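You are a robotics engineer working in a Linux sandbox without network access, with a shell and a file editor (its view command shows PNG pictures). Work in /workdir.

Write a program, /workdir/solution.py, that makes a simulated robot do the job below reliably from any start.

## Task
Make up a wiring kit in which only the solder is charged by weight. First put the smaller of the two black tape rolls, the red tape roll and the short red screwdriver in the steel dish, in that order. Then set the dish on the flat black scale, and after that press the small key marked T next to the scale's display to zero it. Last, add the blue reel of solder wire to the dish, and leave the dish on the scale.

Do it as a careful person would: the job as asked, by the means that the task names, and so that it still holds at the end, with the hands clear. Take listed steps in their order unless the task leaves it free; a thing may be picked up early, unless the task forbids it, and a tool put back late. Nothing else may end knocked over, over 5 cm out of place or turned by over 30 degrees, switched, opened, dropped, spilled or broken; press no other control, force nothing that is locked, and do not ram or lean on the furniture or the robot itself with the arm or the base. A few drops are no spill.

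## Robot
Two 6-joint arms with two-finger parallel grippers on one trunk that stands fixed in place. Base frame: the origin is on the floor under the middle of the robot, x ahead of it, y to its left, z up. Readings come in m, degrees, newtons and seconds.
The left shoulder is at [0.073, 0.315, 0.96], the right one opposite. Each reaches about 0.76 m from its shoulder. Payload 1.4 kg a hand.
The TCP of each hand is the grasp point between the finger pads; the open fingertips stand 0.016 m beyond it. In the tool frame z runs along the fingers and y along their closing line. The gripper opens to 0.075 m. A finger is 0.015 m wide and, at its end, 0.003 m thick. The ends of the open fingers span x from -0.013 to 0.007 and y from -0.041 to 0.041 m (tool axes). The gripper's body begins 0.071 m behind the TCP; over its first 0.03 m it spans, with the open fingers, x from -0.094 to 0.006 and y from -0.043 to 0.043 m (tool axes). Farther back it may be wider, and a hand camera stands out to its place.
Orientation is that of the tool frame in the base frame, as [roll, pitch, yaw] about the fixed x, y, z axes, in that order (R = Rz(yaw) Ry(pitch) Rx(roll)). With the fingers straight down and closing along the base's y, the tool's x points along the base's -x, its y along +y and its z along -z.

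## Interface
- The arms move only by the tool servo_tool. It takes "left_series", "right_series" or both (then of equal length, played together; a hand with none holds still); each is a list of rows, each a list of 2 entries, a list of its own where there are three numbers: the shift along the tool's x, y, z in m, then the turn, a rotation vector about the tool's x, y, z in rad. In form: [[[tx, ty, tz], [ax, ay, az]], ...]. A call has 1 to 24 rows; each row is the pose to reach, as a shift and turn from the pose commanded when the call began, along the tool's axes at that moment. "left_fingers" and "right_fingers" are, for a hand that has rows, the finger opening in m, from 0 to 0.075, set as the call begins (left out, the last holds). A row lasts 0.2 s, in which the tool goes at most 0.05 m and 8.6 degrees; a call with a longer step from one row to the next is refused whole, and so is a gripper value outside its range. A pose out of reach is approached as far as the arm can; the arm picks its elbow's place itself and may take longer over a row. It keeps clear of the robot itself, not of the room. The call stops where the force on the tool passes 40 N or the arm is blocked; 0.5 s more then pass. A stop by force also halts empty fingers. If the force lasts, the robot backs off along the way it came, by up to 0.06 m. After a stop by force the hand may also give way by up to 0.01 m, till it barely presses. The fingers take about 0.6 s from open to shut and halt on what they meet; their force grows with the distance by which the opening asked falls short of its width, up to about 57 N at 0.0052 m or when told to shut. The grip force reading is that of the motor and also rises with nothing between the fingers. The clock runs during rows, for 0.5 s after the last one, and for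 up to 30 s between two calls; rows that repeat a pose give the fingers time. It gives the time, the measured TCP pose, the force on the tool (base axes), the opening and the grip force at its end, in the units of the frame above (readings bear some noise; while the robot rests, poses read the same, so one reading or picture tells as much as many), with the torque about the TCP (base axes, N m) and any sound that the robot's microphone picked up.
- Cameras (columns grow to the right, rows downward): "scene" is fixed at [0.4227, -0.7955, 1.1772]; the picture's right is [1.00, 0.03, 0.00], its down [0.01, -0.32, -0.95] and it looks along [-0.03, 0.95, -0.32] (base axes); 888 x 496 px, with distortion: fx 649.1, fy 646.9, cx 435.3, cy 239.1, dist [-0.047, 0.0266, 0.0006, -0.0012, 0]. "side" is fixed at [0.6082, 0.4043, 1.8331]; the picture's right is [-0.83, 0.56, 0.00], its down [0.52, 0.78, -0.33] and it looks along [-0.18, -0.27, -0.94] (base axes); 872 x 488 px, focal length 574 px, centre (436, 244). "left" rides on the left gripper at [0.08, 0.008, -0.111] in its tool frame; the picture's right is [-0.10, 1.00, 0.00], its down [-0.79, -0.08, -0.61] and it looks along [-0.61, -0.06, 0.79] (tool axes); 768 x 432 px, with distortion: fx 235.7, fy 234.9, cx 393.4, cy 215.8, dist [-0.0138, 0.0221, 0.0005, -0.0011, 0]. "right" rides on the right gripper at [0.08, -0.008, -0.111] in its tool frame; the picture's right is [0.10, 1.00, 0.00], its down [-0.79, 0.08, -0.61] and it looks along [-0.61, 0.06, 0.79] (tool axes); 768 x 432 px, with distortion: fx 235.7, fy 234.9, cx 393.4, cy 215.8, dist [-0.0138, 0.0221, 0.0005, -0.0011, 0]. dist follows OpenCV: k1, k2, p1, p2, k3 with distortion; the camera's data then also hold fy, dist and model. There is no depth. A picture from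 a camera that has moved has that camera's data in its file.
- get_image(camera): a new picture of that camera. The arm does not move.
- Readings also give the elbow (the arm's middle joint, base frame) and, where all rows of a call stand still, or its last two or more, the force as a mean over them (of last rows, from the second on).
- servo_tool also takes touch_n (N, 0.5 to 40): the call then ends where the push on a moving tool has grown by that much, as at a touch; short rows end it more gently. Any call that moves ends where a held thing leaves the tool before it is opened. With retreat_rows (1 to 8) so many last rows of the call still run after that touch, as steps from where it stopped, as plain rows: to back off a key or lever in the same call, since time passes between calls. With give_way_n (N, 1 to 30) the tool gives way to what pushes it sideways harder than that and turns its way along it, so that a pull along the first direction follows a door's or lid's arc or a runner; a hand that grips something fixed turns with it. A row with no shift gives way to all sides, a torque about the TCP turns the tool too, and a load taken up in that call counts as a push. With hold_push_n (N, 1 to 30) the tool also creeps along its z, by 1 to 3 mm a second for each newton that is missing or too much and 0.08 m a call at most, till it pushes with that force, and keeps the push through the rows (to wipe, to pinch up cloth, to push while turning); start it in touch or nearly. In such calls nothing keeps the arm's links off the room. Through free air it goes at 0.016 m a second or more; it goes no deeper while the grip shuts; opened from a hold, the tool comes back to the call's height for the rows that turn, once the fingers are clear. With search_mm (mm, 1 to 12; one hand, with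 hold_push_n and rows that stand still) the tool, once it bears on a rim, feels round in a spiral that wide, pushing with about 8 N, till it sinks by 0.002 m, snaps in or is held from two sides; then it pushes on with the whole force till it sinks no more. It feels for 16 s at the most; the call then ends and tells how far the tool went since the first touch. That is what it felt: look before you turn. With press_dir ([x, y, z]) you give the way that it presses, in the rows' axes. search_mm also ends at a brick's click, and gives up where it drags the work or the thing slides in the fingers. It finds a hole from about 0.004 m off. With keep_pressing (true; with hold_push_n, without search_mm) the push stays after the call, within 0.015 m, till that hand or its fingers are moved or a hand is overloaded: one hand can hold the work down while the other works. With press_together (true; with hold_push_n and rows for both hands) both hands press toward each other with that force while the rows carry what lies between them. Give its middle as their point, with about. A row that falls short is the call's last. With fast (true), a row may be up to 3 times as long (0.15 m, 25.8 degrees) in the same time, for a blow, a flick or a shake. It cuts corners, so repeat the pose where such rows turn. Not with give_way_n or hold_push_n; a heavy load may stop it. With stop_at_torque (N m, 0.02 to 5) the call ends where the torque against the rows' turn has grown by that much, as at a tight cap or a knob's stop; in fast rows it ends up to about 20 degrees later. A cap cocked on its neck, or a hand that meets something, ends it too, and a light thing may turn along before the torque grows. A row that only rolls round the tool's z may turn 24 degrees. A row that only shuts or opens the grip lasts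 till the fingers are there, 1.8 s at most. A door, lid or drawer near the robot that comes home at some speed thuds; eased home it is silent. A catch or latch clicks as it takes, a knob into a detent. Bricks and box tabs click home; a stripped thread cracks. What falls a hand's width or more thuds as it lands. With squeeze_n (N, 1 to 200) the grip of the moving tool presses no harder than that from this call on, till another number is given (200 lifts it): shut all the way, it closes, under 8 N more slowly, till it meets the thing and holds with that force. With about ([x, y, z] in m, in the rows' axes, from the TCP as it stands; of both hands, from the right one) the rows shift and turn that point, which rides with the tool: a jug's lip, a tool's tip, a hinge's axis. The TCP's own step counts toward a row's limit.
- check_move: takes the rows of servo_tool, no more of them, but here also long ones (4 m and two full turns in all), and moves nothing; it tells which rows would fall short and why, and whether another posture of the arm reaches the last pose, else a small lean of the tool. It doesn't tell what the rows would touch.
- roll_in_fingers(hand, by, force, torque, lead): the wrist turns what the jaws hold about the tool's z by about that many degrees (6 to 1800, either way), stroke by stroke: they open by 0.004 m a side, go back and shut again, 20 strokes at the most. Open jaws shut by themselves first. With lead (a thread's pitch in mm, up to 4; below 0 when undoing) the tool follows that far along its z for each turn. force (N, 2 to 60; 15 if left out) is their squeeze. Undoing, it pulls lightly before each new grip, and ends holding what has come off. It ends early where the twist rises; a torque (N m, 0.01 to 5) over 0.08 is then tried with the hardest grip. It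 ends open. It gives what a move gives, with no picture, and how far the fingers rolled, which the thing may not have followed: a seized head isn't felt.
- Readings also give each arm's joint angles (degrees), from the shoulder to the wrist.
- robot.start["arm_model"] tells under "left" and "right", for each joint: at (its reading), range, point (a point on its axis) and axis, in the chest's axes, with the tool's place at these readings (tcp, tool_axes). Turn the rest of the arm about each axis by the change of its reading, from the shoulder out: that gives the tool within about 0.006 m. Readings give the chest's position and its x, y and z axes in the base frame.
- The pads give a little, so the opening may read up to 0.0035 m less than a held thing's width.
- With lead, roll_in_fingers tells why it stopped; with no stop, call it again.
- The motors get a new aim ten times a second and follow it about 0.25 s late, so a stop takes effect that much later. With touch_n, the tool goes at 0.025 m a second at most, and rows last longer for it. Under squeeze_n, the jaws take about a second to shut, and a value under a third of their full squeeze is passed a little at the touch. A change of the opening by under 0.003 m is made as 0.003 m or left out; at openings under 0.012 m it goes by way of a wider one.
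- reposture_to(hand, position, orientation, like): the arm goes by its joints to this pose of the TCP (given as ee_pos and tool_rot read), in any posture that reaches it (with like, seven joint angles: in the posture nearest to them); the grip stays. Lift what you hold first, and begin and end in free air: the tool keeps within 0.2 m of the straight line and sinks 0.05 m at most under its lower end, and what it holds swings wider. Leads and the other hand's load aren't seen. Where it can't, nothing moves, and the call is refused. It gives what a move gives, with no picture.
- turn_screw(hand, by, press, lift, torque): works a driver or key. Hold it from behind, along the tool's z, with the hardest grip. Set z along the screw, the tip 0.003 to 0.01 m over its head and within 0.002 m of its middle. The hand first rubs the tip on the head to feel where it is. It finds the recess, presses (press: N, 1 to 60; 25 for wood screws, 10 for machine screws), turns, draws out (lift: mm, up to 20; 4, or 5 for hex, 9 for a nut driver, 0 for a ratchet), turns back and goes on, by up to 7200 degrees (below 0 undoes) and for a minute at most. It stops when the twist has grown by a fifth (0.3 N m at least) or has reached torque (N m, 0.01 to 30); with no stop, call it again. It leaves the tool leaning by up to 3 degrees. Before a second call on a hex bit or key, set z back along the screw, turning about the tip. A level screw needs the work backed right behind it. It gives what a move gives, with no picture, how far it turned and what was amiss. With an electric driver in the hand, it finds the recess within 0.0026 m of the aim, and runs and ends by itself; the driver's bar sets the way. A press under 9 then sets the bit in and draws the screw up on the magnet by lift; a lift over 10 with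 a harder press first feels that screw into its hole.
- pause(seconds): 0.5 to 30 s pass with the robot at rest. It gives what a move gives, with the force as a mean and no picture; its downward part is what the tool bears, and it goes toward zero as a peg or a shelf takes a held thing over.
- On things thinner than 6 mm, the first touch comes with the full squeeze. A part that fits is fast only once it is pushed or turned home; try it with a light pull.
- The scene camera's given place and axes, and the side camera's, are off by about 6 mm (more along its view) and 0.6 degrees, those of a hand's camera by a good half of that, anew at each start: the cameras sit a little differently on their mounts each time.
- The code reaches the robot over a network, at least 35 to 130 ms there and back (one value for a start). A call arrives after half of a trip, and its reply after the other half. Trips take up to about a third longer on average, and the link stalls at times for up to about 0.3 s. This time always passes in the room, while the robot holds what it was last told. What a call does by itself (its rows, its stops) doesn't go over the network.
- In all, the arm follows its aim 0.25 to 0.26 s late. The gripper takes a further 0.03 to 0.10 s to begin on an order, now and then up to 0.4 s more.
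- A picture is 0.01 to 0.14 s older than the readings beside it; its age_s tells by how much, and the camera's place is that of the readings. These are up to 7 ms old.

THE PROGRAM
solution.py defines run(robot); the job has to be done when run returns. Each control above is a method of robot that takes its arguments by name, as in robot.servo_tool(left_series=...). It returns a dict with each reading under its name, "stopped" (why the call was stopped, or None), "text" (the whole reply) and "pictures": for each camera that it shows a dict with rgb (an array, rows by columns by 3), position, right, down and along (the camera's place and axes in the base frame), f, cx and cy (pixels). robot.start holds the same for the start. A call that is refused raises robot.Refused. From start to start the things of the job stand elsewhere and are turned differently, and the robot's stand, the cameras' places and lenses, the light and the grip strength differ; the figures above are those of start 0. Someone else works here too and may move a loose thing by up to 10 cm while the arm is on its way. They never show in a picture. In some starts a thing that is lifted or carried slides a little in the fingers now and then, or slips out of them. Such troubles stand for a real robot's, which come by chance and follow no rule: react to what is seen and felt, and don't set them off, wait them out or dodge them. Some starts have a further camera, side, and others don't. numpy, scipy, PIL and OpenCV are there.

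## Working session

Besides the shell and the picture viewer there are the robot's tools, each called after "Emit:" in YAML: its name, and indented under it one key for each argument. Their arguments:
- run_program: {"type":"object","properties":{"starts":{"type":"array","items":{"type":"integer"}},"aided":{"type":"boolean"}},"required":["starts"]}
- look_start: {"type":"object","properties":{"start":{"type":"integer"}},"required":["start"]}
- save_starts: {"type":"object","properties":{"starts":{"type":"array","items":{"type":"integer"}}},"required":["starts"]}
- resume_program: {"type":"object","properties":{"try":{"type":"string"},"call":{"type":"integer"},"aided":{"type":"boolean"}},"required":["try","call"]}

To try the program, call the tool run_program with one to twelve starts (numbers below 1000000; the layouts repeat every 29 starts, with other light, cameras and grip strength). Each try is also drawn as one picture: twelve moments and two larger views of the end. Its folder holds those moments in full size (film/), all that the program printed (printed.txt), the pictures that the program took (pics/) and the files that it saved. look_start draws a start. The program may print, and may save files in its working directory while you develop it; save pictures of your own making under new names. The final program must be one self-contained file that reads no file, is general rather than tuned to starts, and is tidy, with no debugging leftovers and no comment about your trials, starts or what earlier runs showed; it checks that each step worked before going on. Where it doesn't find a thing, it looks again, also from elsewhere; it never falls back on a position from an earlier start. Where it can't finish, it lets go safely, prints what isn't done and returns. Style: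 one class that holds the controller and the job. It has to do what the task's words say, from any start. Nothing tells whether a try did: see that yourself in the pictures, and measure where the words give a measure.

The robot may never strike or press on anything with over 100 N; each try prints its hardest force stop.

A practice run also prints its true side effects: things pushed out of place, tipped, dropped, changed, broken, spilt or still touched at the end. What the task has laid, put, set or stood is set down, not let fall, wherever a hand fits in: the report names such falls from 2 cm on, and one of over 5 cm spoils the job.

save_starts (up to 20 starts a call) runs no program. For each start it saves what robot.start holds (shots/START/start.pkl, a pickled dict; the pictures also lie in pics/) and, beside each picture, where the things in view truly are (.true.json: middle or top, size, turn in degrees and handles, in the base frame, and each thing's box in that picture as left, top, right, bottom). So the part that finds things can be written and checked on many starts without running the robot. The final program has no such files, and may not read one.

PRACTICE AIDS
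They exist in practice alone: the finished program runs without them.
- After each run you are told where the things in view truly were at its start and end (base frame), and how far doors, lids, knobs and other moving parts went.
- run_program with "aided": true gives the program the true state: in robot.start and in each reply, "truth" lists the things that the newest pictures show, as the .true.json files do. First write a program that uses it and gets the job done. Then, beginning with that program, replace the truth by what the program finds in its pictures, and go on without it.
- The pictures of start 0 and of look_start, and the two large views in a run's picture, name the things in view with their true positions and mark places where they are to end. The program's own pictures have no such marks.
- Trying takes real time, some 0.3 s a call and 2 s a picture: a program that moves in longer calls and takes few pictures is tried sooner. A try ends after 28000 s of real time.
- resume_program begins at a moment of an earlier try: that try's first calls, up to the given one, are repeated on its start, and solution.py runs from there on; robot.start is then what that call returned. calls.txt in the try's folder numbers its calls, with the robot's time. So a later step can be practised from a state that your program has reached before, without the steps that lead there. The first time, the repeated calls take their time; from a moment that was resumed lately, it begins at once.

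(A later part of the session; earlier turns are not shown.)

```bash
cd /workdir && wc -l src/*.py && cat src/0_head.py src/a_geometry.py src/b_camera.py
```

```text
   47 src/0_head.py
  145 src/a_geometry.py
  139 src/b_camera.py
  219 src/c_things.py
  192 src/f_motion.py
  171 src/g_plan.py
  252 src/h_job.py
 1165 total
"""Make up a wiring kit: fill the dish, set it on the scale, zero the scale, add the solder."""
from functools import partial
from types import SimpleNamespace as Record

import cv2
import numpy as np
from numpy.linalg import norm
from scipy import ndimage, sparse
from scipy.spatial import KDTree
from scipy.spatial.distance import cdist
from scipy.spatial.transform import Rotation

# The robot. Lengths are in metres.
SIDES = {"left": 1, "right": -1}
JOINTS = [0, 1, 3, 4, 5, 6]                     # the readings' third angle belongs to no joint
STRAIGHT_ELBOW = np.radians(14)
STIFFNESS = np.array([80, 80, 80, 10, 10, 10])  # of the joints, in N m per radian
OPEN = 0.075
FINGERTIPS = np.array([[0.006, -0.039, 0.016], [0.006, 0.039, 0.016]])      # as the hand's camera sees them, open
FINGER = [(0.016, -0.004, 0.003), (-0.004, -0.02, 0.008), (-0.035, -0.046, 0.017), (-0.047, -0.085, 0.02),
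          (-0.066, -0.094, 0.024)]              # sections in the tool frame: z, far side's x, thickness
FINGER_BACK = 0.006                             # x of the straight side, which faces the camera
PAD = np.array([-0.002, 0.0, 0.009])            # the point between the pads that is set on a thing's axis
UP = np.array([0.0, 0.0, 1.0])

# Expected spreads: joint offsets, joint sag, shift and turn of the camera on its mount; one pose; one ray.
ERROR_SPREAD = np.r_[np.radians([2.5] * 6 + [8] * 6), [0.004] * 3, np.radians([0.4] * 3)]
POSE_SPREAD = np.r_[[0.001] * 3, np.radians([0.15] * 3)]
RAY_NOISE = 0.0017

# Poses of the tools above all clutter: x, y, z, heading, lean, tilt.
PARKED = {"left": (0.24, 0.47, 1.0, 30, 0, 0), "right": (0.24, -0.47, 1.0, -30, 0, 0)}
SURVEY = {"left": [(0.38, 0.44, 0.97, 0, 3, 0), (0.49, 0.40, 0.99, -65, 2, -20), (0.40, 0.30, 0.97, -75, 0, -6),
                   (0.45, 0.30, 0.97, -5, 10, 0), (0.57, 0.30, 1.01, -75, 0, -30), (0.55, 0.27, 1.01, 70, 0, 28),
                   (0.41, 0.22, 0.97, 50, 0, 8), (0.42, 0.12, 0.98, -10, 14, -10), (0.44, 0.04, 0.98, -50, 26, 0),
                   (0.36, 0.06, 0.97, -90, 5, -4)],
          "right": [(0.38, -0.36, 0.98, 15, 2, 0), (0.42, -0.28, 0.99, 70, 0, 12), (0.44, -0.22, 0.98, 0, 10, -6),
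                    (0.40, -0.20, 0.97, -55, 0, -6), (0.50, -0.10, 1.01, -45, 8, -26), (0.52, -0.12, 1.01, 85, 10, 26),
                    (0.40, -0.04, 0.97, 10, 14, -8), (0.42, 0.06, 0.98, 50, 32, 0), (0.36, 0.0, 0.97, 100, 8, 12)]}
WORKSPACE = ((0.26, -0.48), (0.86, 0.56))       # corners of the area that is searched and mapped
HOVER = 0.045                                   # above its goal, where a hand takes a last look
TRIES = 4
MISHAPS = 10                                    # so many, and the job is given up
NOMINAL_BENCH = 0.76                            # first guess of its height, measured in the survey



# ---------------------------------------------------------------- geometry

def unit(v):
    return v / np.maximum(norm(v, axis=-1, keepdims=True), 1e-12)


def skew(v):
    return np.cross(np.eye(3), v[..., None, :])


def make_pose(rotation, position):
    """4 x 4 poses from rotation matrices and positions; both may be stacks."""
    position = np.asarray(position, float)
    pose = np.zeros(np.broadcast_shapes(rotation.shape[:-2], position.shape[:-1]) + (4, 4))
    pose[..., :3, :3], pose[..., :3, 3], pose[..., 3, 3] = rotation, position, 1
    return pose


def tool_pose(position, heading, lean=0, tilt=0):
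    """Fingers down, their tips leaning out along the heading and tilted across it (degrees)."""
    angles = np.stack(np.broadcast_arrays(heading, -np.asarray(tilt), 180 - np.asarray(lean)), -1)
    rotation = Rotation.from_euler("ZXY", angles.reshape(-1, 3), degrees=True).as_matrix()
    return make_pose(rotation.reshape(angles.shape + (3,)), position)


def level_pose(position, turn=0):
    return tool_pose(position, turn, lean=180)


def shifted(pose, shift):
    return make_pose(pose[..., :3, :3], pose[..., :3, 3] + shift)


def difference(pose, other):
    """Shift and turn (base axes) that lead from other to pose."""
    turn = pose[..., :3, :3] @ np.swapaxes(other[..., :3, :3], -1, -2)
    turn = Rotation.from_matrix(turn.reshape(-1, 3, 3)).as_rotvec().reshape(turn.shape[:-1])
    return np.concatenate([pose[..., :3, 3] - other[..., :3, 3], turn], -1)


def nudged(pose, step):
    """The pose after a shift and turn as difference() gives them."""
    turn = Rotation.from_rotvec(step[..., 3:].reshape(-1, 3)).as_matrix()
    turn = turn.reshape(step.shape[:-1] + (3, 3))
    return make_pose(turn @ pose[..., :3, :3], pose[..., :3, 3] + step[..., :3])


def blend(start, end, share):
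    return nudged(start, share * difference(end, start))


def transform(pose, points):
    return points @ np.swapaxes(pose[..., :3, :3], -1, -2) + pose[..., None, :3, 3]


def direction(degrees):
    angle = np.radians(degrees)
    return np.stack([np.cos(angle), np.sin(angle), np.zeros_like(angle)], -1)


def bearing(vector):
    return np.degrees(np.arctan2(vector[..., 1], vector[..., 0]))


def wrapped(degrees):
    return (degrees + 180) % 360 - 180


def lattice(*axes):
    """All combinations of the values, one row each."""
    return np.stack(np.meshgrid(*axes, indexing="ij"), -1).reshape(-1, len(axes)).astype(float)


# -------------------------------------------------------------- kinematics

def read_arm(model, chest):
    """The six real joints of an arm as twists in the base frame."""
    points = transform(chest, np.array(model["point"])[JOINTS])
    axes = unit(np.array(model["axis"])[JOINTS] @ chest[:3, :3].T)
    twists = np.zeros((6, 4, 4))
    twists[:, :3, :3], twists[:, :3, 3] = skew(axes), np.cross(points, axes)
    tool = make_pose(Rotation.from_matrix(np.transpose(model["tool_axes"])).as_matrix(), model["tcp"])
    limits = np.radians(model["range"])[JOINTS]
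    limits[2, 0] = STRAIGHT_ELBOW
    return Record(points=points, axes=axes, twists=twists, tool=chest @ tool, limits=limits,
                  zero=np.radians(model["at"])[JOINTS])


def forward(arm, angles):
    """Tool pose, joint axes and joint points at these angles."""
    pose = np.broadcast_to(np.eye(4), angles.shape[:-1] + (4, 4))
    axes, points = [], []
    for joint, twist in enumerate(arm.twists):
        axes.append(pose[..., :3, :3] @ arm.axes[joint])
        points.append(pose[..., :3, :3] @ arm.points[joint] + pose[..., :3, 3])
        turn = (angles[..., joint] - arm.zero[joint])[..., None, None]
        pose = pose @ (np.eye(4) + np.sin(turn) * twist + (1 - np.cos(turn)) * twist @ twist)
    return pose @ arm.tool, np.stack(axes, -2), np.stack(points, -2)


def inverse(arm, poses):
    """Joint angles for the poses, and the degrees left to the nearest limit (below 0: out of reach)."""
    angles = np.zeros(poses.shape[:-2] + (6,)) + np.radians([0, 40, 80, 40, 90, 0])
    azimuth = bearing(poses[..., :3, 3] - arm.points[0])
    angles[..., 0] = np.radians(azimuth) * arm.axes[0, 2]
    angles[..., 5] = np.radians(wrapped(azimuth + 90 - bearing(poses[..., :3, 1]))) * (arm.axes[5] @ arm.tool[:3, 2])
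    for _ in range(12):
        pose, axes, points = forward(arm, angles)
        error = difference(poses, pose) * [1, 1, 1, 0.2, 0.2, 0.2]
        rows = np.concatenate([np.cross(axes, pose[..., None, :3, 3] - points), 0.2 * axes], -1)
        step = np.linalg.solve(rows @ np.swapaxes(rows, -1, -2) + 1e-5 * np.eye(6), rows @ error[..., None])[..., 0]
        step /= np.maximum(1, np.abs(step).max(-1, keepdims=True) / 0.5)
        angles = np.clip(angles + step, *arm.limits.T)
    margin = np.degrees(np.minimum(angles - arm.limits[:, 0], arm.limits[:, 1] - angles).min(-1))
    miss = norm(error, axis=-1)
    return angles, np.where(miss < 0.001, margin, -1000 * miss)


def joint_errors(arm, angles, errors):
    """How far the joints truly stand from their readings: an offset each, and sag under the arm's weight."""
    pose, axes, points = forward(arm, angles)
    forearm = 0.3 * points[..., 2, :] + 0.7 * points[..., 3, :]
    hand = 0.6 * points[..., 5, :] + 0.4 * pose[..., :3, 3]
    levers = np.stack([forearm] * 3 + [hand] * 3, -2) - points
    return errors[:6] + errors[6:12] * np.cross(axes, levers)[..., 2]


def load_sag(arm, angles, load):
    """How far the joints give under a load that rides with the tool."""
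    pose, axes, points = forward(arm, angles)
    levers = (pose @ load.pose)[..., None, :3, 3] - points
    return -load.weight * np.cross(axes, levers)[..., 2] / STIFFNESS


def true_tool(arm, angles, reading, errors):
    """Where the tool truly is when it reads so."""
    actual = forward(arm, angles + joint_errors(arm, angles, errors))[0]
    return actual @ np.linalg.inv(forward(arm, angles)[0]) @ reading


def true_camera(arm, view, errors):
    mount = nudged(view.mount, errors[12:])
    return true_tool(arm, view.angles, view.reading, errors) @ mount


# ----------------------------------------------------------------- cameras

def camera_pose(shot):
    axes = np.transpose([shot["right"], shot["down"], shot["along"]])
    return make_pose(Rotation.from_matrix(axes).as_matrix(), shot["position"])


def project(view, points):
    """Pixels of points of the base frame; far outside the picture for points behind the camera."""
    local = np.float32(view.pose[:3, :3].T @ (points.reshape(-1, 3) - view.pose[:3, 3]).T)
    x, y = np.clip(local[:2] / np.maximum(local[2], 1e-4), -3, 3)
    k1, k2, p1, p2, k3 = view.dist.tolist()
    (fx, _, cx), (_, fy, cy), _ = view.lens.tolist()
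    r2 = x * x + y * y
    radial = 1 + r2 * (k1 + r2 * (k2 + r2 * k3)) + 2 * (p2 * x + p1 * y)
    return np.stack([fx * (x * radial + p2 * r2) + cx, fy * (y * radial + p1 * r2) + cy], -1).reshape(points.shape[:-1] + (2,))


def sight_lines(view, pixels):
    """Unit rays through the pixels, in the camera's axes."""
    flat = cv2.undistortPointsIter(np.array(pixels, float).reshape(-1, 1, 2), view.lens, view.dist,
                                   None, None, (cv2.TERM_CRITERIA_COUNT, 20, 0))[:, 0]
    return unit(np.c_[flat, np.ones(len(flat))])


def sample(image, pixels):
    """The image's values at a two-dimensional array of pixels; 0 outside it."""
    return cv2.remap(image, pixels, None, cv2.INTER_LINEAR)


def plane_grid(low, high, step, height):
    """Points of a level plane; x grows along the rows and y along the columns."""
    x, y = np.meshgrid(np.arange(low[0], high[0], step), np.arange(low[1], high[1], step))
    return np.stack([x, y, np.full_like(x, height)], -1)


def gripper_parts(gap):
    """Corners of the convex parts of the gripper, in the tool frame."""
    parts = [lattice([-0.094, FINGER_BACK], [-0.05, 0.05], [-0.064, -0.095]), lattice([-0.075, 0], [-0.034, 0.034], [-0.08, -0.16])]
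    for side in (-1, 1):
        sections = [lattice([far, FINGER_BACK], side * (gap / 2 + np.array([0, thick])), [z]) for z, far, thick in FINGER]
        parts += [np.concatenate(pair) for pair in zip(sections, sections[1:])]
    return parts


def clear_part(view, mount, parts):
    """Mask of the pixels that these convex parts, which ride with the tool, do not hide."""
    mask = np.ones(view.rgb.shape[:2], np.float32)
    for part in parts:
        corners = project(Record(pose=mount, lens=view.lens, dist=view.dist), part)
        cv2.fillConvexPoly(mask, cv2.convexHull(np.int32(corners.round())), 0)
    return cv2.erode(mask, np.ones((5, 5)))


def find_fingertips(views):
    """Rays to the tips of the open fingers, which are what stays dark in all pictures of one hand."""
    view, tips = views[0], []
    for expected in project(Record(pose=view.mount, lens=view.lens, dist=view.dist), FINGERTIPS):
        left, top = expected.astype(int) - 22
        patch = np.percentile([each.rgb[top:top + 45, left:left + 45].max(2) for each in views], 80, axis=0)
        patch = cv2.resize(patch, None, fx=4, fy=4, interpolation=cv2.INTER_CUBIC)
        dark = patch < (np.percentile(patch, 3) + np.median(patch)) / 2
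        labels = ndimage.label(dark)[0]
        rows, columns = np.nonzero(labels == np.bincount(labels[-1][dark[-1]], minlength=2).argmax())
        end = rows <= rows.min() + 4
        tips.append([left + (columns[end].mean() - 1.5) / 4, top + (rows[end].mean() - 1.5) / 4])
    return sight_lines(view, tips)


def find_features(view, height):
    """SIFT features of the picture as seen from straight above, so that all views can be compared."""
    centre = view.pose[:3, 3]
    above = centre[2] - height
    step = 0.7 * above / view.lens[0, 0]
    grid = plane_grid(centre - 1.9 * above - 0.05, centre + 1.9 * above + 0.05, 10 * step, height)
    seen = grid[sample(view.clear, project(view, grid)) > 0]
    grid = plane_grid(seen.min(0), seen.max(0) + step, step, height)
    pixels = project(view, grid)
    plan = sample(cv2.cvtColor(view.rgb, cv2.COLOR_RGB2GRAY), pixels)
    usable = cv2.erode(sample(view.clear, pixels), np.ones((9, 9)))
    keys, looks = cv2.SIFT_create(2000, contrastThreshold=0.015).detectAndCompute(plan, np.uint8(usable > 0.99))
    if not keys:
        return Record(places=np.zeros((0, 3)), rays=np.zeros((0, 3)), looks=np.zeros((0, 128)))
    places = grid[0, 0] + np.array([[*np.subtract(key.pt, 0.25), 0] for key in keys]) * step
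    return Record(places=places, rays=sight_lines(view, project(view, places)),
                  looks=np.sqrt(looks / looks.sum(1, keepdims=True)))


def match_features(one, other):
    """Index pairs of features that look alike and fit one motion of the camera."""
    none = np.zeros((0, 2), int)
    if min(len(one.places), len(other.places)) < 15:
        return none
    likeness = one.looks @ other.looks.T
    likeness[cdist(one.places, other.places) > 0.12] = 0
    first, second = np.arange(len(likeness)), likeness.argmax(1)
    best, mutual = likeness.max(1), likeness.argmax(0)[second] == first
    likeness[first, second] = 0
    pairs = np.c_[first, second][mutual & (1 - best < 0.64 * (1 - likeness.max(1)))]
    if len(pairs) < 15:
        return none
    flat = [rays[:, :2] / rays[:, 2:] for rays in (one.rays[pairs[:, 0]], other.rays[pairs[:, 1]])]
    fits = cv2.findEssentialMat(*flat, np.eye(3), cv2.USAC_MAGSAC, 0.999, 0.005)[1]
    return pairs[fits.ravel() > 0] if fits is not None and fits.sum() >= 15 else none


def link_features(features):
    """For every feature, numbered through all pictures: its picture and its landmark (-1: none)."""
    starts = np.cumsum([0] + [len(found.places) for found in features])
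    links = np.concatenate([match_features(features[i], features[j]) + [starts[i], starts[j]]
                            for i in range(len(features)) for j in range(i)])
    graph = sparse.coo_matrix((np.ones(len(links)), links.T), shape=(starts[-1], starts[-1]))
    group = sparse.csgraph.connected_components(graph, directed=False)[1]
    picture = np.repeat(np.arange(len(features)), np.diff(starts))
    sightings = np.bincount(group)
    sound = (sightings > 1) & (sightings == np.bincount(np.unique(np.c_[group, picture], axis=0)[:, 0]))
    return picture, np.where(sound, np.cumsum(sound) - 1, -1)[group]


def ray_misfit(poses, rays, points):
    """Angles between rays and their points, in units of the pixel noise, with their slopes for camera and point."""
    offsets = points - poses[..., :3, 3]
    towards, seen = unit(offsets), (poses[..., :3, :3] @ rays[..., None])[..., 0]
    by_point = (np.eye(3) - towards[:, :, None] * towards[:, None, :]) / norm(offsets, axis=1)[:, None, None]
    by_camera = np.concatenate([-by_point, skew(seen)], 2)
    return (towards - seen) / RAY_NOISE, by_camera / RAY_NOISE, by_point / RAY_NOISE


def block_matrix(blocks, columns, count):
    """Sparse matrix with one block in each block row."""
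    rows, height, width = blocks.shape
    return sparse.bsr_matrix((blocks, columns, np.arange(rows + 1)), shape=(rows * height, count * width)).tocsr()


def slopes(function, at):
    value = function(at)
    return value, np.transpose([(function(at + step) - value) / 1e-6 for step in 1e-6 * np.eye(len(at))])
```

```bash
cd /workdir && cat src/c_things.py
```

```text
# ------------------------------------------------------------------ things

def ring(radius, count=24, depth=0.0):
    return radius * direction(np.arange(count) * 360 / count) - depth * UP


def patch(xs, ys):
    return lattice(xs, ys, [0])


def drum(radius, height):
    return np.concatenate([ring(share * radius, 40, depth) for share in (0.3, 0.7, 1) for depth in np.linspace(0, height, 5)])


def box_edge(half_x, half_y, corner, grow):
    """Points along the straight sides of a rectangle, moved outward by grow."""
    along = np.linspace(-1, 1, 5)
    return np.r_[patch(along * (half_x - corner), [-half_y - grow, half_y + grow]),
                 patch([-half_x - grow, half_x + grow], along * (half_y - corner))]


def handle_side(side, grow):
    """Points along one side of the screwdriver's handle, moved outward by grow."""
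    along, radius = np.array(HANDLE).T
    return np.c_[along, side * (radius + grow), 0 * along]


def cue(channel, absent, present, at, against=None):
    """Evidence for a thing: a channel's value at its points, or the contrast with other points."""
    return Record(channel=channel, middle=(absent + present) / 2, half=(present - absent) / 2, count=len(at),
                  points=at if against is None else np.r_[at, against])


# A thing's origin is the middle of its top face; for the screwdriver, the thickest place of its handle's axis,
# with x toward the blade; for the scale, the middle of its display, with x toward the key. The reel's x points
# to where the stiff end of its wire stands out.
HANDLE = [(-0.013, 0.0105), (-0.006, 0.013), (0.002, 0.0135), (0.010, 0.012), (0.018, 0.0095), (0.028, 0.0075),
          (0.038, 0.0085)]                      # places along the screwdriver and its radius there
SHANK = [(0.048, 0.003), (0.056, 0.003), (0.064, 0.003), (0.072, 0.003)]
BUTT, FERRULE = -0.019, 0.044
SCALE_MIDDLE, SCALE_HALF = np.array([0.0, 0.0857, 0.0]), np.array([0.085, 0.11])
KEY = np.array([0.055, 0.0, 0.003])
DISH_RIM, DISH_FLOOR, DISH_DEPTH = 0.0745, 0.063, 0.028     # two radii, and from the rim down to the floor
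DISH_HEIGHT, DISH_FLARE = 0.043, 20
WIRE = np.linspace([0.029, -0.0017, 0.003], [0.038, -0.010, 0.018], 15)
ROLL_SIDES = {"black tape": 50, "red tape": -55}            # degrees round the dish from its far side
THINGS = {
    "black tape": Record(radius=0.023, height=0.019, weight=0.2, turns=1, solid=drum(0.023, 0.019), cues=[
        cue("light", 0.0, 0.2, ring(0.0176, 16), ring(0.021, 16)), cue("light", 0.0, 0.15, ring(0.0176), ring(0.0143)),
        cue("light", 0.8, 0.5, ring(0.021, 12)), cue("red", 0.4, 0.2, ring(0.021, 12))]),
    "red tape": Record(radius=0.0285, height=0.016, weight=0.2, turns=1, solid=drum(0.0285, 0.016), cues=[
        cue("red", 0.2, 0.5, ring(0.0235, 12)), cue("red", 0.0, 0.45, ring(0.0265), ring(0.0305)),
        cue("red", 0.0, 0.45, ring(0.0215), ring(0.0172)), cue("red", 0.45, 0.25, ring(0.007, 6))]),
    "screwdriver": Record(radius=0.0135, height=0.0135, weight=0.4, turns=24, solid=np.concatenate(
        [ring(radius, 12)[:, [2, 0, 1]] + [along, 0, 0] for along, radius in HANDLE + SHANK]), cues=[
        cue("red", 0.2, 0.5, ring(0.007, 8)),
        cue("red", 0.2, 0.5, patch([0.02, 0.028, 0.036], [-0.003, 0.003])),
        cue("red", 0.2, 0.5, patch([-0.006, 0, 0.006], [-0.009])), cue("red", 0.2, 0.5, patch([-0.006, 0, 0.006], [0.009])),
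        cue("red", 0.0, 0.55, handle_side(1, -0.002), handle_side(1, 0.003)),
        cue("red", 0.0, 0.55, handle_side(-1, -0.002), handle_side(-1, 0.003)),
        cue("red", 0.0, 0.55, patch([BUTT + 0.003], [-0.003, 0.003]), patch([BUTT - 0.008], [-0.003, 0.003])),
        cue("red", 0.0, 0.55, patch([FERRULE - 0.003], [-0.003, 0.003]), patch([FERRULE + 0.007], [-0.003, 0.003]))]),
    "reel": Record(radius=0.026, height=0.028, weight=1.1, turns=1, solid=np.r_[drum(0.026, 0.028), WIRE], cues=[
        cue("blue", 0.05, 0.25, ring(0.0215, 12)), cue("blue", 0.0, 0.3, ring(0.019), ring(0.015)),
        cue("blue", 0.0, 0.3, ring(0.0245), ring(0.028)), cue("light", 0.6, 0.9, ring(0.0135, 8))]),
    "dish": Record(radius=DISH_RIM, height=DISH_HEIGHT, weight=3.9, turns=1, solid=np.concatenate(
        [ring(DISH_RIM + share * (DISH_FLOOR - DISH_RIM), 120, share * DISH_DEPTH) for share in np.linspace(0, 1, 8)]
        + [ring(share * DISH_FLOOR, 150, DISH_HEIGHT) for share in (0.3, 0.65, 1)]), cues=[
        cue("edge", 0.0, 0.08, ring(DISH_RIM)), cue("across", 0.0, 0.2, ring(DISH_RIM - 0.002, 48), ring(DISH_RIM + 0.002, 48)),
        cue("edge", 0.0, 0.05, ring(DISH_RIM, 48), ring(DISH_RIM + 0.005, 48)),
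        cue("edge", 0.0, 0.08, ring(DISH_FLOOR, 36, DISH_DEPTH)), cue("colour", 0.4, 0.2, ring(0.07, 16, 0.005))]),
    "scale": Record(radius=0.06, height=0.018, turns=36, solid=SCALE_MIDDLE + patch(
        *[np.linspace(-half, half, 40) for half in SCALE_HALF]), cues=[
        cue("green", 0.0, 0.04, patch([-0.008, 0.008], [-0.008, 0.008])),
        cue("light", 0.0, 0.5, box_edge(0.03, 0.012, 0.003, -0.0012), box_edge(0.03, 0.012, 0.003, 0.0012)),
        cue("light", 0.0, 0.3, box_edge(0.03, 0.012, 0.005, -0.003), box_edge(0.03, 0.012, 0.005, 0.006)),
        cue("light", 0.8, 0.5, patch([-0.06, -0.045, 0.04, 0.07], [0.02, 0.035])),
        cue("light", 0.0, 0.25, patch([-0.003, 0, 0.003], [0.0035]) + KEY, patch([-0.003, 0, 0.003], [0.012]) + KEY)]),
}


SCALE_OUTLINE = [cue("light", 0.0, 0.25, SCALE_MIDDLE + box_edge(*SCALE_HALF, 0.02, 0.005),
                     SCALE_MIDDLE + box_edge(*SCALE_HALF, 0.02, -0.005))]
KIT = ["black tape", "red tape", "screwdriver"]


def add_channels(view, bench):
    """Colour channels of a picture, balanced on the brightest part of the bench."""
    pixels = project(view, plane_grid(*WORKSPACE, 0.005, bench))
    colours = sample(view.rgb, pixels)[sample(view.clear, pixels) > 0.99].astype(np.float32)
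    view.white = np.maximum(np.median(colours[colours.min(1) >= np.percentile(colours.min(1), 85)], axis=0), 120)
    tone = view.rgb / view.white
    red, green, blue = cv2.split(tone)
    most, least, light = tone.max(2), tone.min(2), np.sqrt(tone.mean(2))
    view.channels = {"light": light, "across": light,
                     "edge": np.hypot(cv2.Sobel(light, -1, 1, 0), cv2.Sobel(light, -1, 0, 1)) / 8,
                     "thin": cv2.dilate(np.abs(light - cv2.medianBlur(light, 5)), np.ones((2, 2))),
                     "red": (red - green - 0.7 * np.abs(green - blue)) / (red + 0.12),
                     "blue": (blue - red) / (blue + 0.12), "colour": (most - least) / (most + 0.25),
                     "green": (green - (red + blue) / 2) / (green + 0.12) * (least > 0.6 * most)}


def view_worth(offsets):
    """How much a camera at these offsets from a thing tells about it: the nearer and steeper, the more."""
    distance = norm(offsets, axis=-1)
    return np.clip(offsets[..., 2] / distance - 0.3, 0, 1) * np.minimum(0.3 / distance, 1.5) ** 2


def likeness(cues, poses, views):
    """From 0 to 1: how well all the cues are met at each pose, over the views that show it."""
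    met, seen = np.zeros((2, len(cues), len(poses)))
    for view in views:
        worth = view_worth(view.pose[:3, 3] - poses[:, :3, 3])
        near = np.flatnonzero(worth > 0.1)
        for index, each in enumerate(cues if len(near) else []):
            pixels = project(view, transform(poses[near], each.points))
            value, clear = sample(view.channels[each.channel], pixels), sample(view.clear, pixels) > 0.99
            if len(each.points) > each.count:
                value, clear = value[:, :each.count] - value[:, each.count:], clear[:, :each.count] & clear[:, each.count:]
            value = np.abs(value) if each.channel == "across" else value
            met[index, near] += worth[near] * (clear * (0.5 + 0.5 * np.tanh((value - each.middle) / each.half))).mean(1)
            seen[index, near] += worth[near] * clear.mean(1)
    return np.exp(np.log((met + 0.01) / (seen + 0.08)).mean(0))


def refine(cues, pose, views, reach):
    """Climb to the best pose nearby; reach is the first step for each part of a shift and turn."""
    random = np.random.default_rng(0)
    for shrink in (1, 1, 0.6, 0.6, 0.4, 0.25, 0.15, 0.1):
        poses = np.r_[[pose], nudged(pose, shrink * random.uniform(-1, 1, (100, 6)) * reach)]
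        scores = likeness(cues, poses, views)
        pose = poses[scores.argmax()]
    return pose, scores.max()


def region(low, high, heights):
    """The places to try in a search of a rectangle."""
    return lattice(np.arange(low[0], high[0], 0.003), np.arange(low[1], high[1], 0.003), heights)


def search(thing, views, places, z_reach=0.0):
    """The best pose for a thing at or near these places, and its likeness there."""
    def scored(cues, poses):
        return np.concatenate([likeness(cues, part, views) for part in np.array_split(poses, len(poses) // 5000 + 1)])

    places = places[np.argsort(-scored(thing.cues[:1], level_pose(places)))[:max(300, len(places) // 80)]]
    poses = level_pose(places[:, None], np.arange(thing.turns) * 360 / thing.turns).reshape(-1, 4, 4)
    scores, found = scored(thing.cues, poses), []
    for _ in range(3):
        best = poses[scores.argmax()]
        found.append(refine(thing.cues, best, views, [0.002, 0.002, z_reach, 0, 0, 0.09 * (thing.turns > 1)]))
        scores[norm(difference(poses, best) * [1, 1, 1, 0, 0, 0.02], axis=1) < 0.014] = 0
    pose, score = max(found, key=lambda candidate: candidate[1])
    if thing is THINGS["reel"]:
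        poses = level_pose(pose[:3, 3], np.arange(0, 360, 3))
        pose = poses[likeness([cue("thin", 0.02, 0.12, WIRE)], poses, views).argmax()]
    return pose, score


def shows_zero(scale, views):
    """Whether the writing on the display is as narrow as "0 g", in the view that shows the display best."""
    fits = [refine(THINGS["scale"].cues, scale, [view], [0.002, 0.002, 0, 0, 0, 0.03]) for view in views]
    best = np.argmax([score for _, score in fits])
    face = plane_grid((-0.026, -0.008), (0.026, 0.008), 0.0005, 0)
    light = sample(views[best].channels["light"], project(views[best], transform(fits[best][0], face)))
    inked = (light < (np.percentile(light, 2) + np.percentile(light, 75)) / 2).mean(0) > 0.1
    return np.abs(face[0, inked, 0]).max(initial=0) < 0.019


# ----------------------------------------------------------------- clutter

def clutter_votes(view):
    """For each pixel, a little above 0 where something stands in the way and down to -1 where the bench is bare."""
    tone = view.rgb / view.white
    pale = np.clip((tone.min(2) - 0.4) / 0.2, 0, 1) * np.clip((tone.min(2) / (tone.max(2) + 1e-3) - 0.6) / 0.15, 0, 1)
    small = cv2.resize(view.rgb, None, fx=0.25, fy=0.25, interpolation=cv2.INTER_AREA)
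    ground = cv2.resize(cv2.medianBlur(small, 27), view.rgb.shape[1::-1]) / view.white
    even = np.clip(2 - np.abs(np.sqrt(tone) - np.sqrt(ground)).max(2) / 0.1, 0, 1)
    bare = np.float32(np.maximum(pale, even * np.where(ground.max(2) > 0.4, 1, 0.35)))
    bare = cv2.dilate(cv2.erode(bare, np.ones((5, 5))), np.ones((3, 3)))
    return (0.2 - 1.2 * bare) * view.clear


def find_clutter(views, bench):
    """Points that fill whatever stands on the bench: the space through which no picture shows it bare."""
    cells = np.float32(plane_grid(*WORKSPACE, 0.004, bench) + np.arange(0.004, 0.16, 0.005)[:, None, None, None] * UP)
    rows = cells.reshape(-1, cells.shape[2], 3)
    filled = sum(sample(clutter_votes(view), project(view, rows)) for view in views).reshape(cells.shape[:3]) > 0.7
    labels = ndimage.label(filled, np.ones((3, 3, 3)))[0]
    standing = np.isin(labels, labels[:6]) & (np.bincount(labels.ravel())[labels] > 20) & filled
    return cells[np.logical_or.accumulate(standing[::-1])[::-1]]


def fence_behind(scale, outward):
    """Points for a wall beyond the scale's far, outer edges; a pale wall does not show in the clutter."""
    middle = transform(scale, SCALE_MIDDLE[None])[0]
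    offsets = lattice(np.arange(0.02, 0.22, 0.01), outward * np.arange(0.05, 0.22, 0.01), np.arange(0, 0.24, 0.01))
    return middle + offsets[(np.abs(offsets @ scale[:3, :2]) > SCALE_HALF + 0.005).any(1)]


def gripper_outline(gap):
    """Points on the fingers, the body and the camera, in the tool frame."""
    parts = [lattice(np.linspace(-0.094, FINGER_BACK, 6), np.linspace(-0.05, 0.05, 6), [-0.064]),
             lattice([-0.08, -0.044, -0.005], [-0.036, 0, 0.036], [-0.1, -0.14, -0.18]),
             lattice([0.066, 0.083, 0.103], [-0.025, 0, 0.025], [-0.098, -0.117, -0.136]), lattice([0.025, 0.045], [0], [-0.12])]
    ends, fars, thicks = np.array(FINGER[::-1]).T
    for z in (0.016, 0.009, 0.002, -0.006, -0.015, -0.025, -0.036, -0.047):
        outer = gap / 2 + np.interp(z, ends, thicks)
        parts.append(lattice(np.linspace(np.interp(z, ends, fars), FINGER_BACK, 3), [-outer, outer], [z]))
    return np.concatenate(parts)


def crowding(poses, outline, obstacles, bench, margin):
    """For each pose of the tool and each point of its outline, how far it comes within the margin of anything."""
    points = transform(poses, outline)
    distance = np.minimum(obstacles.query(points, distance_upper_bound=margin)[0], points[..., 2] - bench + 0.006)
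    return np.maximum(1 - distance / margin, 0) ** 3
```

```bash
cd /workdir && cat src/f_motion.py
```

```text
class WiringKit:
    """The controller and the job."""

    def __init__(self, robot):
        self.robot, self.reply = robot, robot.start
        chest = make_pose(np.transpose(self.reply["chest axes"]), self.reply["chest position"])
        self.arms = {}
        for hand in SIDES:
            arm = self.arms[hand] = read_arm(self.reply["arm_model"][hand], chest)
            arm.command = self.reading(hand)
            arm.mount = np.linalg.inv(arm.command) @ camera_pose(self.reply["pictures"][hand])
            arm.errors, arm.residual = np.zeros(18), np.zeros(6)
        self.bench, self.clutter, self.landmarks = NOMINAL_BENCH, None, None
        self.poses, self.held, self.zeroed = {}, None, False
        self.outward, self.active, self.failed = None, None, []

    # ---------------------------------------------------------------- motion

    def reading(self, hand):
        rotation = Rotation.from_euler("xyz", self.reply[hand + "_tool_rot"], degrees=True)
        return make_pose(rotation.as_matrix(), self.reply[hand + "_ee_pos"])

    def angles(self, hand):
        return np.radians(self.reply[hand + "_joint angles"])[JOINTS]

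    def gap(self, hand):
        return self.reply[hand + "_finger_gap"]

    def tool(self, hand):
        """Where the tool truly is."""
        arm = self.arms[hand]
        return nudged(true_tool(arm, self.angles(hand), self.reading(hand), arm.errors), arm.residual)

    def holds(self, hand):
        return self.held is not None and self.held.hand == hand

    def above(self, hand, poses, height):
        """The poses so much higher: straight up with a load, else along the fingers' faces."""
        across = poses[..., :3, 1] * (not self.holds(hand))
        way = UP - across * across[..., 2:]
        return shifted(poses, height * way / way[..., 2:])

    def command_for(self, hand, poses):
        """What the arm must be told so that the tool, with what it holds, truly comes to these poses."""
        arm = self.arms[hand]
        poses = nudged(poses, -arm.residual)
        angles = inverse(arm, poses)[0]
        errors = joint_errors(arm, angles, arm.errors) + (load_sag(arm, angles, self.held) if self.holds(hand) else 0)
        return forward(arm, angles - errors)[0] @ np.linalg.inv(forward(arm, angles)[0]) @ poses

    def servo(self, hand, commands, speed, **options):
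        """Lead the commanded pose through these poses, easing in and out."""
        arm, self.active = self.arms[hand], hand
        corners = np.concatenate([[arm.command], commands])
        legs = difference(corners[1:], corners[:-1])
        marks = np.r_[0, np.cumsum(np.maximum(norm(legs[:, :3], axis=1), 0.35 * norm(legs[:, 3:], axis=1)) + 1e-9)]
        count = int(1.25 * marks[-1] / (0.2 * speed)) + 1
        time = np.arange(1, count + 1) / count
        place = np.interp(marks[-1] * (time - 0.25 * np.sin(2 * np.pi * time) / (2 * np.pi)), marks, range(len(marks)))
        leg = np.minimum(place.astype(int), len(legs) - 1)
        rows = nudged(corners[leg], legs[leg] * (place - leg)[:, None])
        for batch in np.array_split(rows, -(-count // 24)):
            steps = difference(batch, arm.command).reshape(-1, 2, 3) @ arm.command[:3, :3]
            self.reply = self.robot.servo_tool(**{hand + "_series": steps.tolist()}, **options)
            arm.command = self.reading(hand) if self.reply["stopped"] or "out of reach" in self.reply["text"] else batch[-1]
            if self.reply["stopped"]:
                raise RuntimeError(f"the {hand} arm was stopped: {self.reply['stopped']}")

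    def fingers(self, hand, opening):
        self.servo(hand, [self.arms[hand].command], 0.1, **{hand + "_fingers": float(np.clip(opening, 0, OPEN))})

    def settle(self, hand, goal, tolerance=0.0015):
        """Make up for the soft joints till the tool is at the goal or bears lightly on something. Returns the rest."""
        arm = self.arms[hand]
        for _ in range(7):
            error = difference(goal, self.tool(hand))
            lag = difference(arm.command, self.command_for(hand, self.tool(hand)))[:3]
            if np.abs(error * [1, 1, 1, 0.06, 0.06, 0.06]).max() < tolerance or lag @ unit(error[:3]) > 0.02:
                break
            self.servo(hand, [nudged(arm.command, error)], 0.05)
        return difference(goal, self.tool(hand))[:3]

    def arc(self, hand, start, end):
        """Poses on the way from start to end when all joints turn evenly, which never leads out of reach."""
        first, last = inverse(self.arms[hand], np.array([start, end]))[0]
        return forward(self.arms[hand], np.linspace(first, last, 13)[1:])[0]

    def swing(self, hand, place):
        """Go to one of the fixed places above the clutter."""
        path = self.arc(hand, self.tool(hand), tool_pose(place[:3], *place[3:]))
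        self.servo(hand, self.command_for(hand, path), 0.18)

    def park(self, hand):
        self.swing(hand, PARKED[hand])

    # ----------------------------------------------------------- calibration

    def picture(self, hand):
        """A picture from the hand's camera, with its pose as far as it is known."""
        arm = self.arms[hand]
        shot = self.robot.get_image(camera=hand)["pictures"][hand]
        lens = np.array([[shot["f"], 0, shot["cx"]], [0, shot.get("fy", shot["f"]), shot["cy"]], [0, 0, 1]])
        view = Record(hand=hand, rgb=np.asarray(shot["rgb"], np.uint8), lens=lens, mount=arm.mount,
                      dist=np.array(shot.get("dist", [0] * 5), float), angles=self.angles(hand),
                      reading=camera_pose(shot) @ np.linalg.inv(arm.mount))
        view.pose = true_camera(arm, view, arm.errors)
        view.clear = clear_part(view, nudged(arm.mount, arm.errors[12:]), gripper_parts(self.gap(hand)) + self.load(hand))
        arm.view = view
        return view

    def survey(self, variant):
        """Picture the bench from both hands; each variant does so from other places."""
        views = []
        self.park("right")
        for hand, arm in self.arms.items():
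            for place in SURVEY[hand]:
                self.swing(hand, place + variant * np.array([-0.025, 0, 0, 15, 0, 0]))
                views.append(self.picture(hand))
            self.park(hand)
            arm.tips = find_fingertips([view for view in views if view.hand == hand])
        return views

    def model_misfit(self, views, errors):
        """How badly these arm errors explain the cameras' poses and the fingertips, in units of the spreads."""
        misfits, extras = [], []
        for (hand, arm), own in zip(self.arms.items(), errors.reshape(2, -1)):
            mine = [view for view in views if view.hand == hand]
            stack = Record(mount=arm.mount, angles=np.array([view.angles for view in mine]),
                           reading=np.array([view.reading for view in mine]))
            misfits.append(difference(np.array([view.pose for view in mine]), true_camera(arm, stack, own)) / POSE_SPREAD)
            extras += [own / ERROR_SPREAD, ray_misfit(nudged(arm.mount, own[12:]), arm.tips, FINGERTIPS)[0] / 1.5]
        return np.concatenate([part.ravel() for part in misfits + extras])

    def calibrate(self, views):
        """Fit the cameras' poses, the landmarks that they share and the errors of both arms together."""
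        features = [find_features(view, self.bench) for view in views]
        picture, landmark = link_features(features)
        used = landmark >= 0
        picture, landmark = picture[used], landmark[used]
        rays, places, looks = (np.concatenate([getattr(found, key) for found in features])[used]
                               for key in ("rays", "places", "looks"))
        count, size = landmark.max() + 1, 6 * len(views)
        points, errors = np.zeros((count, 3)), np.zeros(36)
        points[landmark] = places
        for turn in range(36):
            poses = np.array([view.pose for view in views])
            misfit, by_camera, by_point = ray_misfit(poses[picture], rays, points[landmark])
            weight = (1 + (norm(misfit, axis=1) / max(1.4, 40 * 0.8 ** turn)) ** 2)[:, None, None] ** -0.5
            by_camera, by_point, weighted = by_camera * weight, by_point * weight, (misfit * weight[:, 0]).ravel()
            firmness = np.tile((10 + 1e5 * 0.6 ** turn) * np.eye(3), (count, 1, 1))
            np.add.at(firmness, landmark, np.swapaxes(by_point, 1, 2) @ by_point)
            give = block_matrix(np.linalg.inv(firmness), np.arange(count), count)
            by_camera = block_matrix(by_camera, picture, len(views) + 6)
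            by_point = block_matrix(by_point, landmark, count)
            coupling, pull = by_camera.T @ by_point, by_point.T @ weighted
            model, by_error = slopes(lambda trial: self.model_misfit(views, trial), errors)
            by_model = np.c_[np.eye(len(model), size) / np.tile(POSE_SPREAD, len(views)), by_error]
            normal = (by_camera.T @ by_camera - coupling @ give @ coupling.T).toarray() + by_model.T @ by_model
            step = -np.linalg.solve(normal, by_camera.T @ weighted - coupling @ (give @ pull) + by_model.T @ model)
            points -= (give @ (pull + coupling.T @ step)).reshape(-1, 3)
            errors += step[size:]
            for view, pose in zip(views, nudged(poses, step[:size].reshape(-1, 6))):
                view.pose = pose
        for arm, own in zip(self.arms.values(), errors.reshape(2, -1)):
            arm.errors = own
        for view in views:
            view.clear = clear_part(view, nudged(view.mount, self.arms[view.hand].errors[12:]), gripper_parts(OPEN))
        fits = norm(misfit, axis=1) < 2.5
        fits &= np.bincount(landmark[fits], minlength=count)[landmark] >= 3
        self.landmarks = Record(points=points[landmark[fits]], looks=looks[fits])

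    def look(self, hand):
        """A picture whose pose is fixed by the landmarks in it; this also corrects the arm's model here."""
        arm, view = self.arms[hand], self.picture(hand)
        expected = view.pose
        found, marks = find_features(view, self.bench), self.landmarks
        towards = unit(marks.points - expected[:3, 3]) @ expected[:3, :3]
        likeness = (found.looks @ marks.looks.T) * (found.rays @ towards.T > np.cos(0.06))
        alike = likeness.max(1) > 0.9
        rays, points = found.rays[alike], marks.points[likeness.argmax(1)[alike]]
        for turn in range(15):
            misfit, by_camera, _ = ray_misfit(view.pose, rays, points)
            weight = 0.5 / (1 + (norm(misfit, axis=1) / max(2.5, 20 * 0.75 ** turn)) ** 2)[:, None, None]
            rows = np.r_[(by_camera * weight).reshape(-1, 6), np.diag(0.5 / POSE_SPREAD)]
            misfits = np.r_[(misfit * weight[:, 0]).ravel(), difference(view.pose, expected) * 0.5 / POSE_SPREAD]
            view.pose = nudged(view.pose, -np.linalg.lstsq(rows, misfits, rcond=None)[0])
        to_tool = np.linalg.inv(nudged(arm.mount, arm.errors[12:]))
        arm.residual = difference(view.pose @ to_tool, expected @ to_tool)
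        view.support = int((norm(misfit, axis=1) < 3).sum())
        add_channels(view, self.bench)
        return view
```

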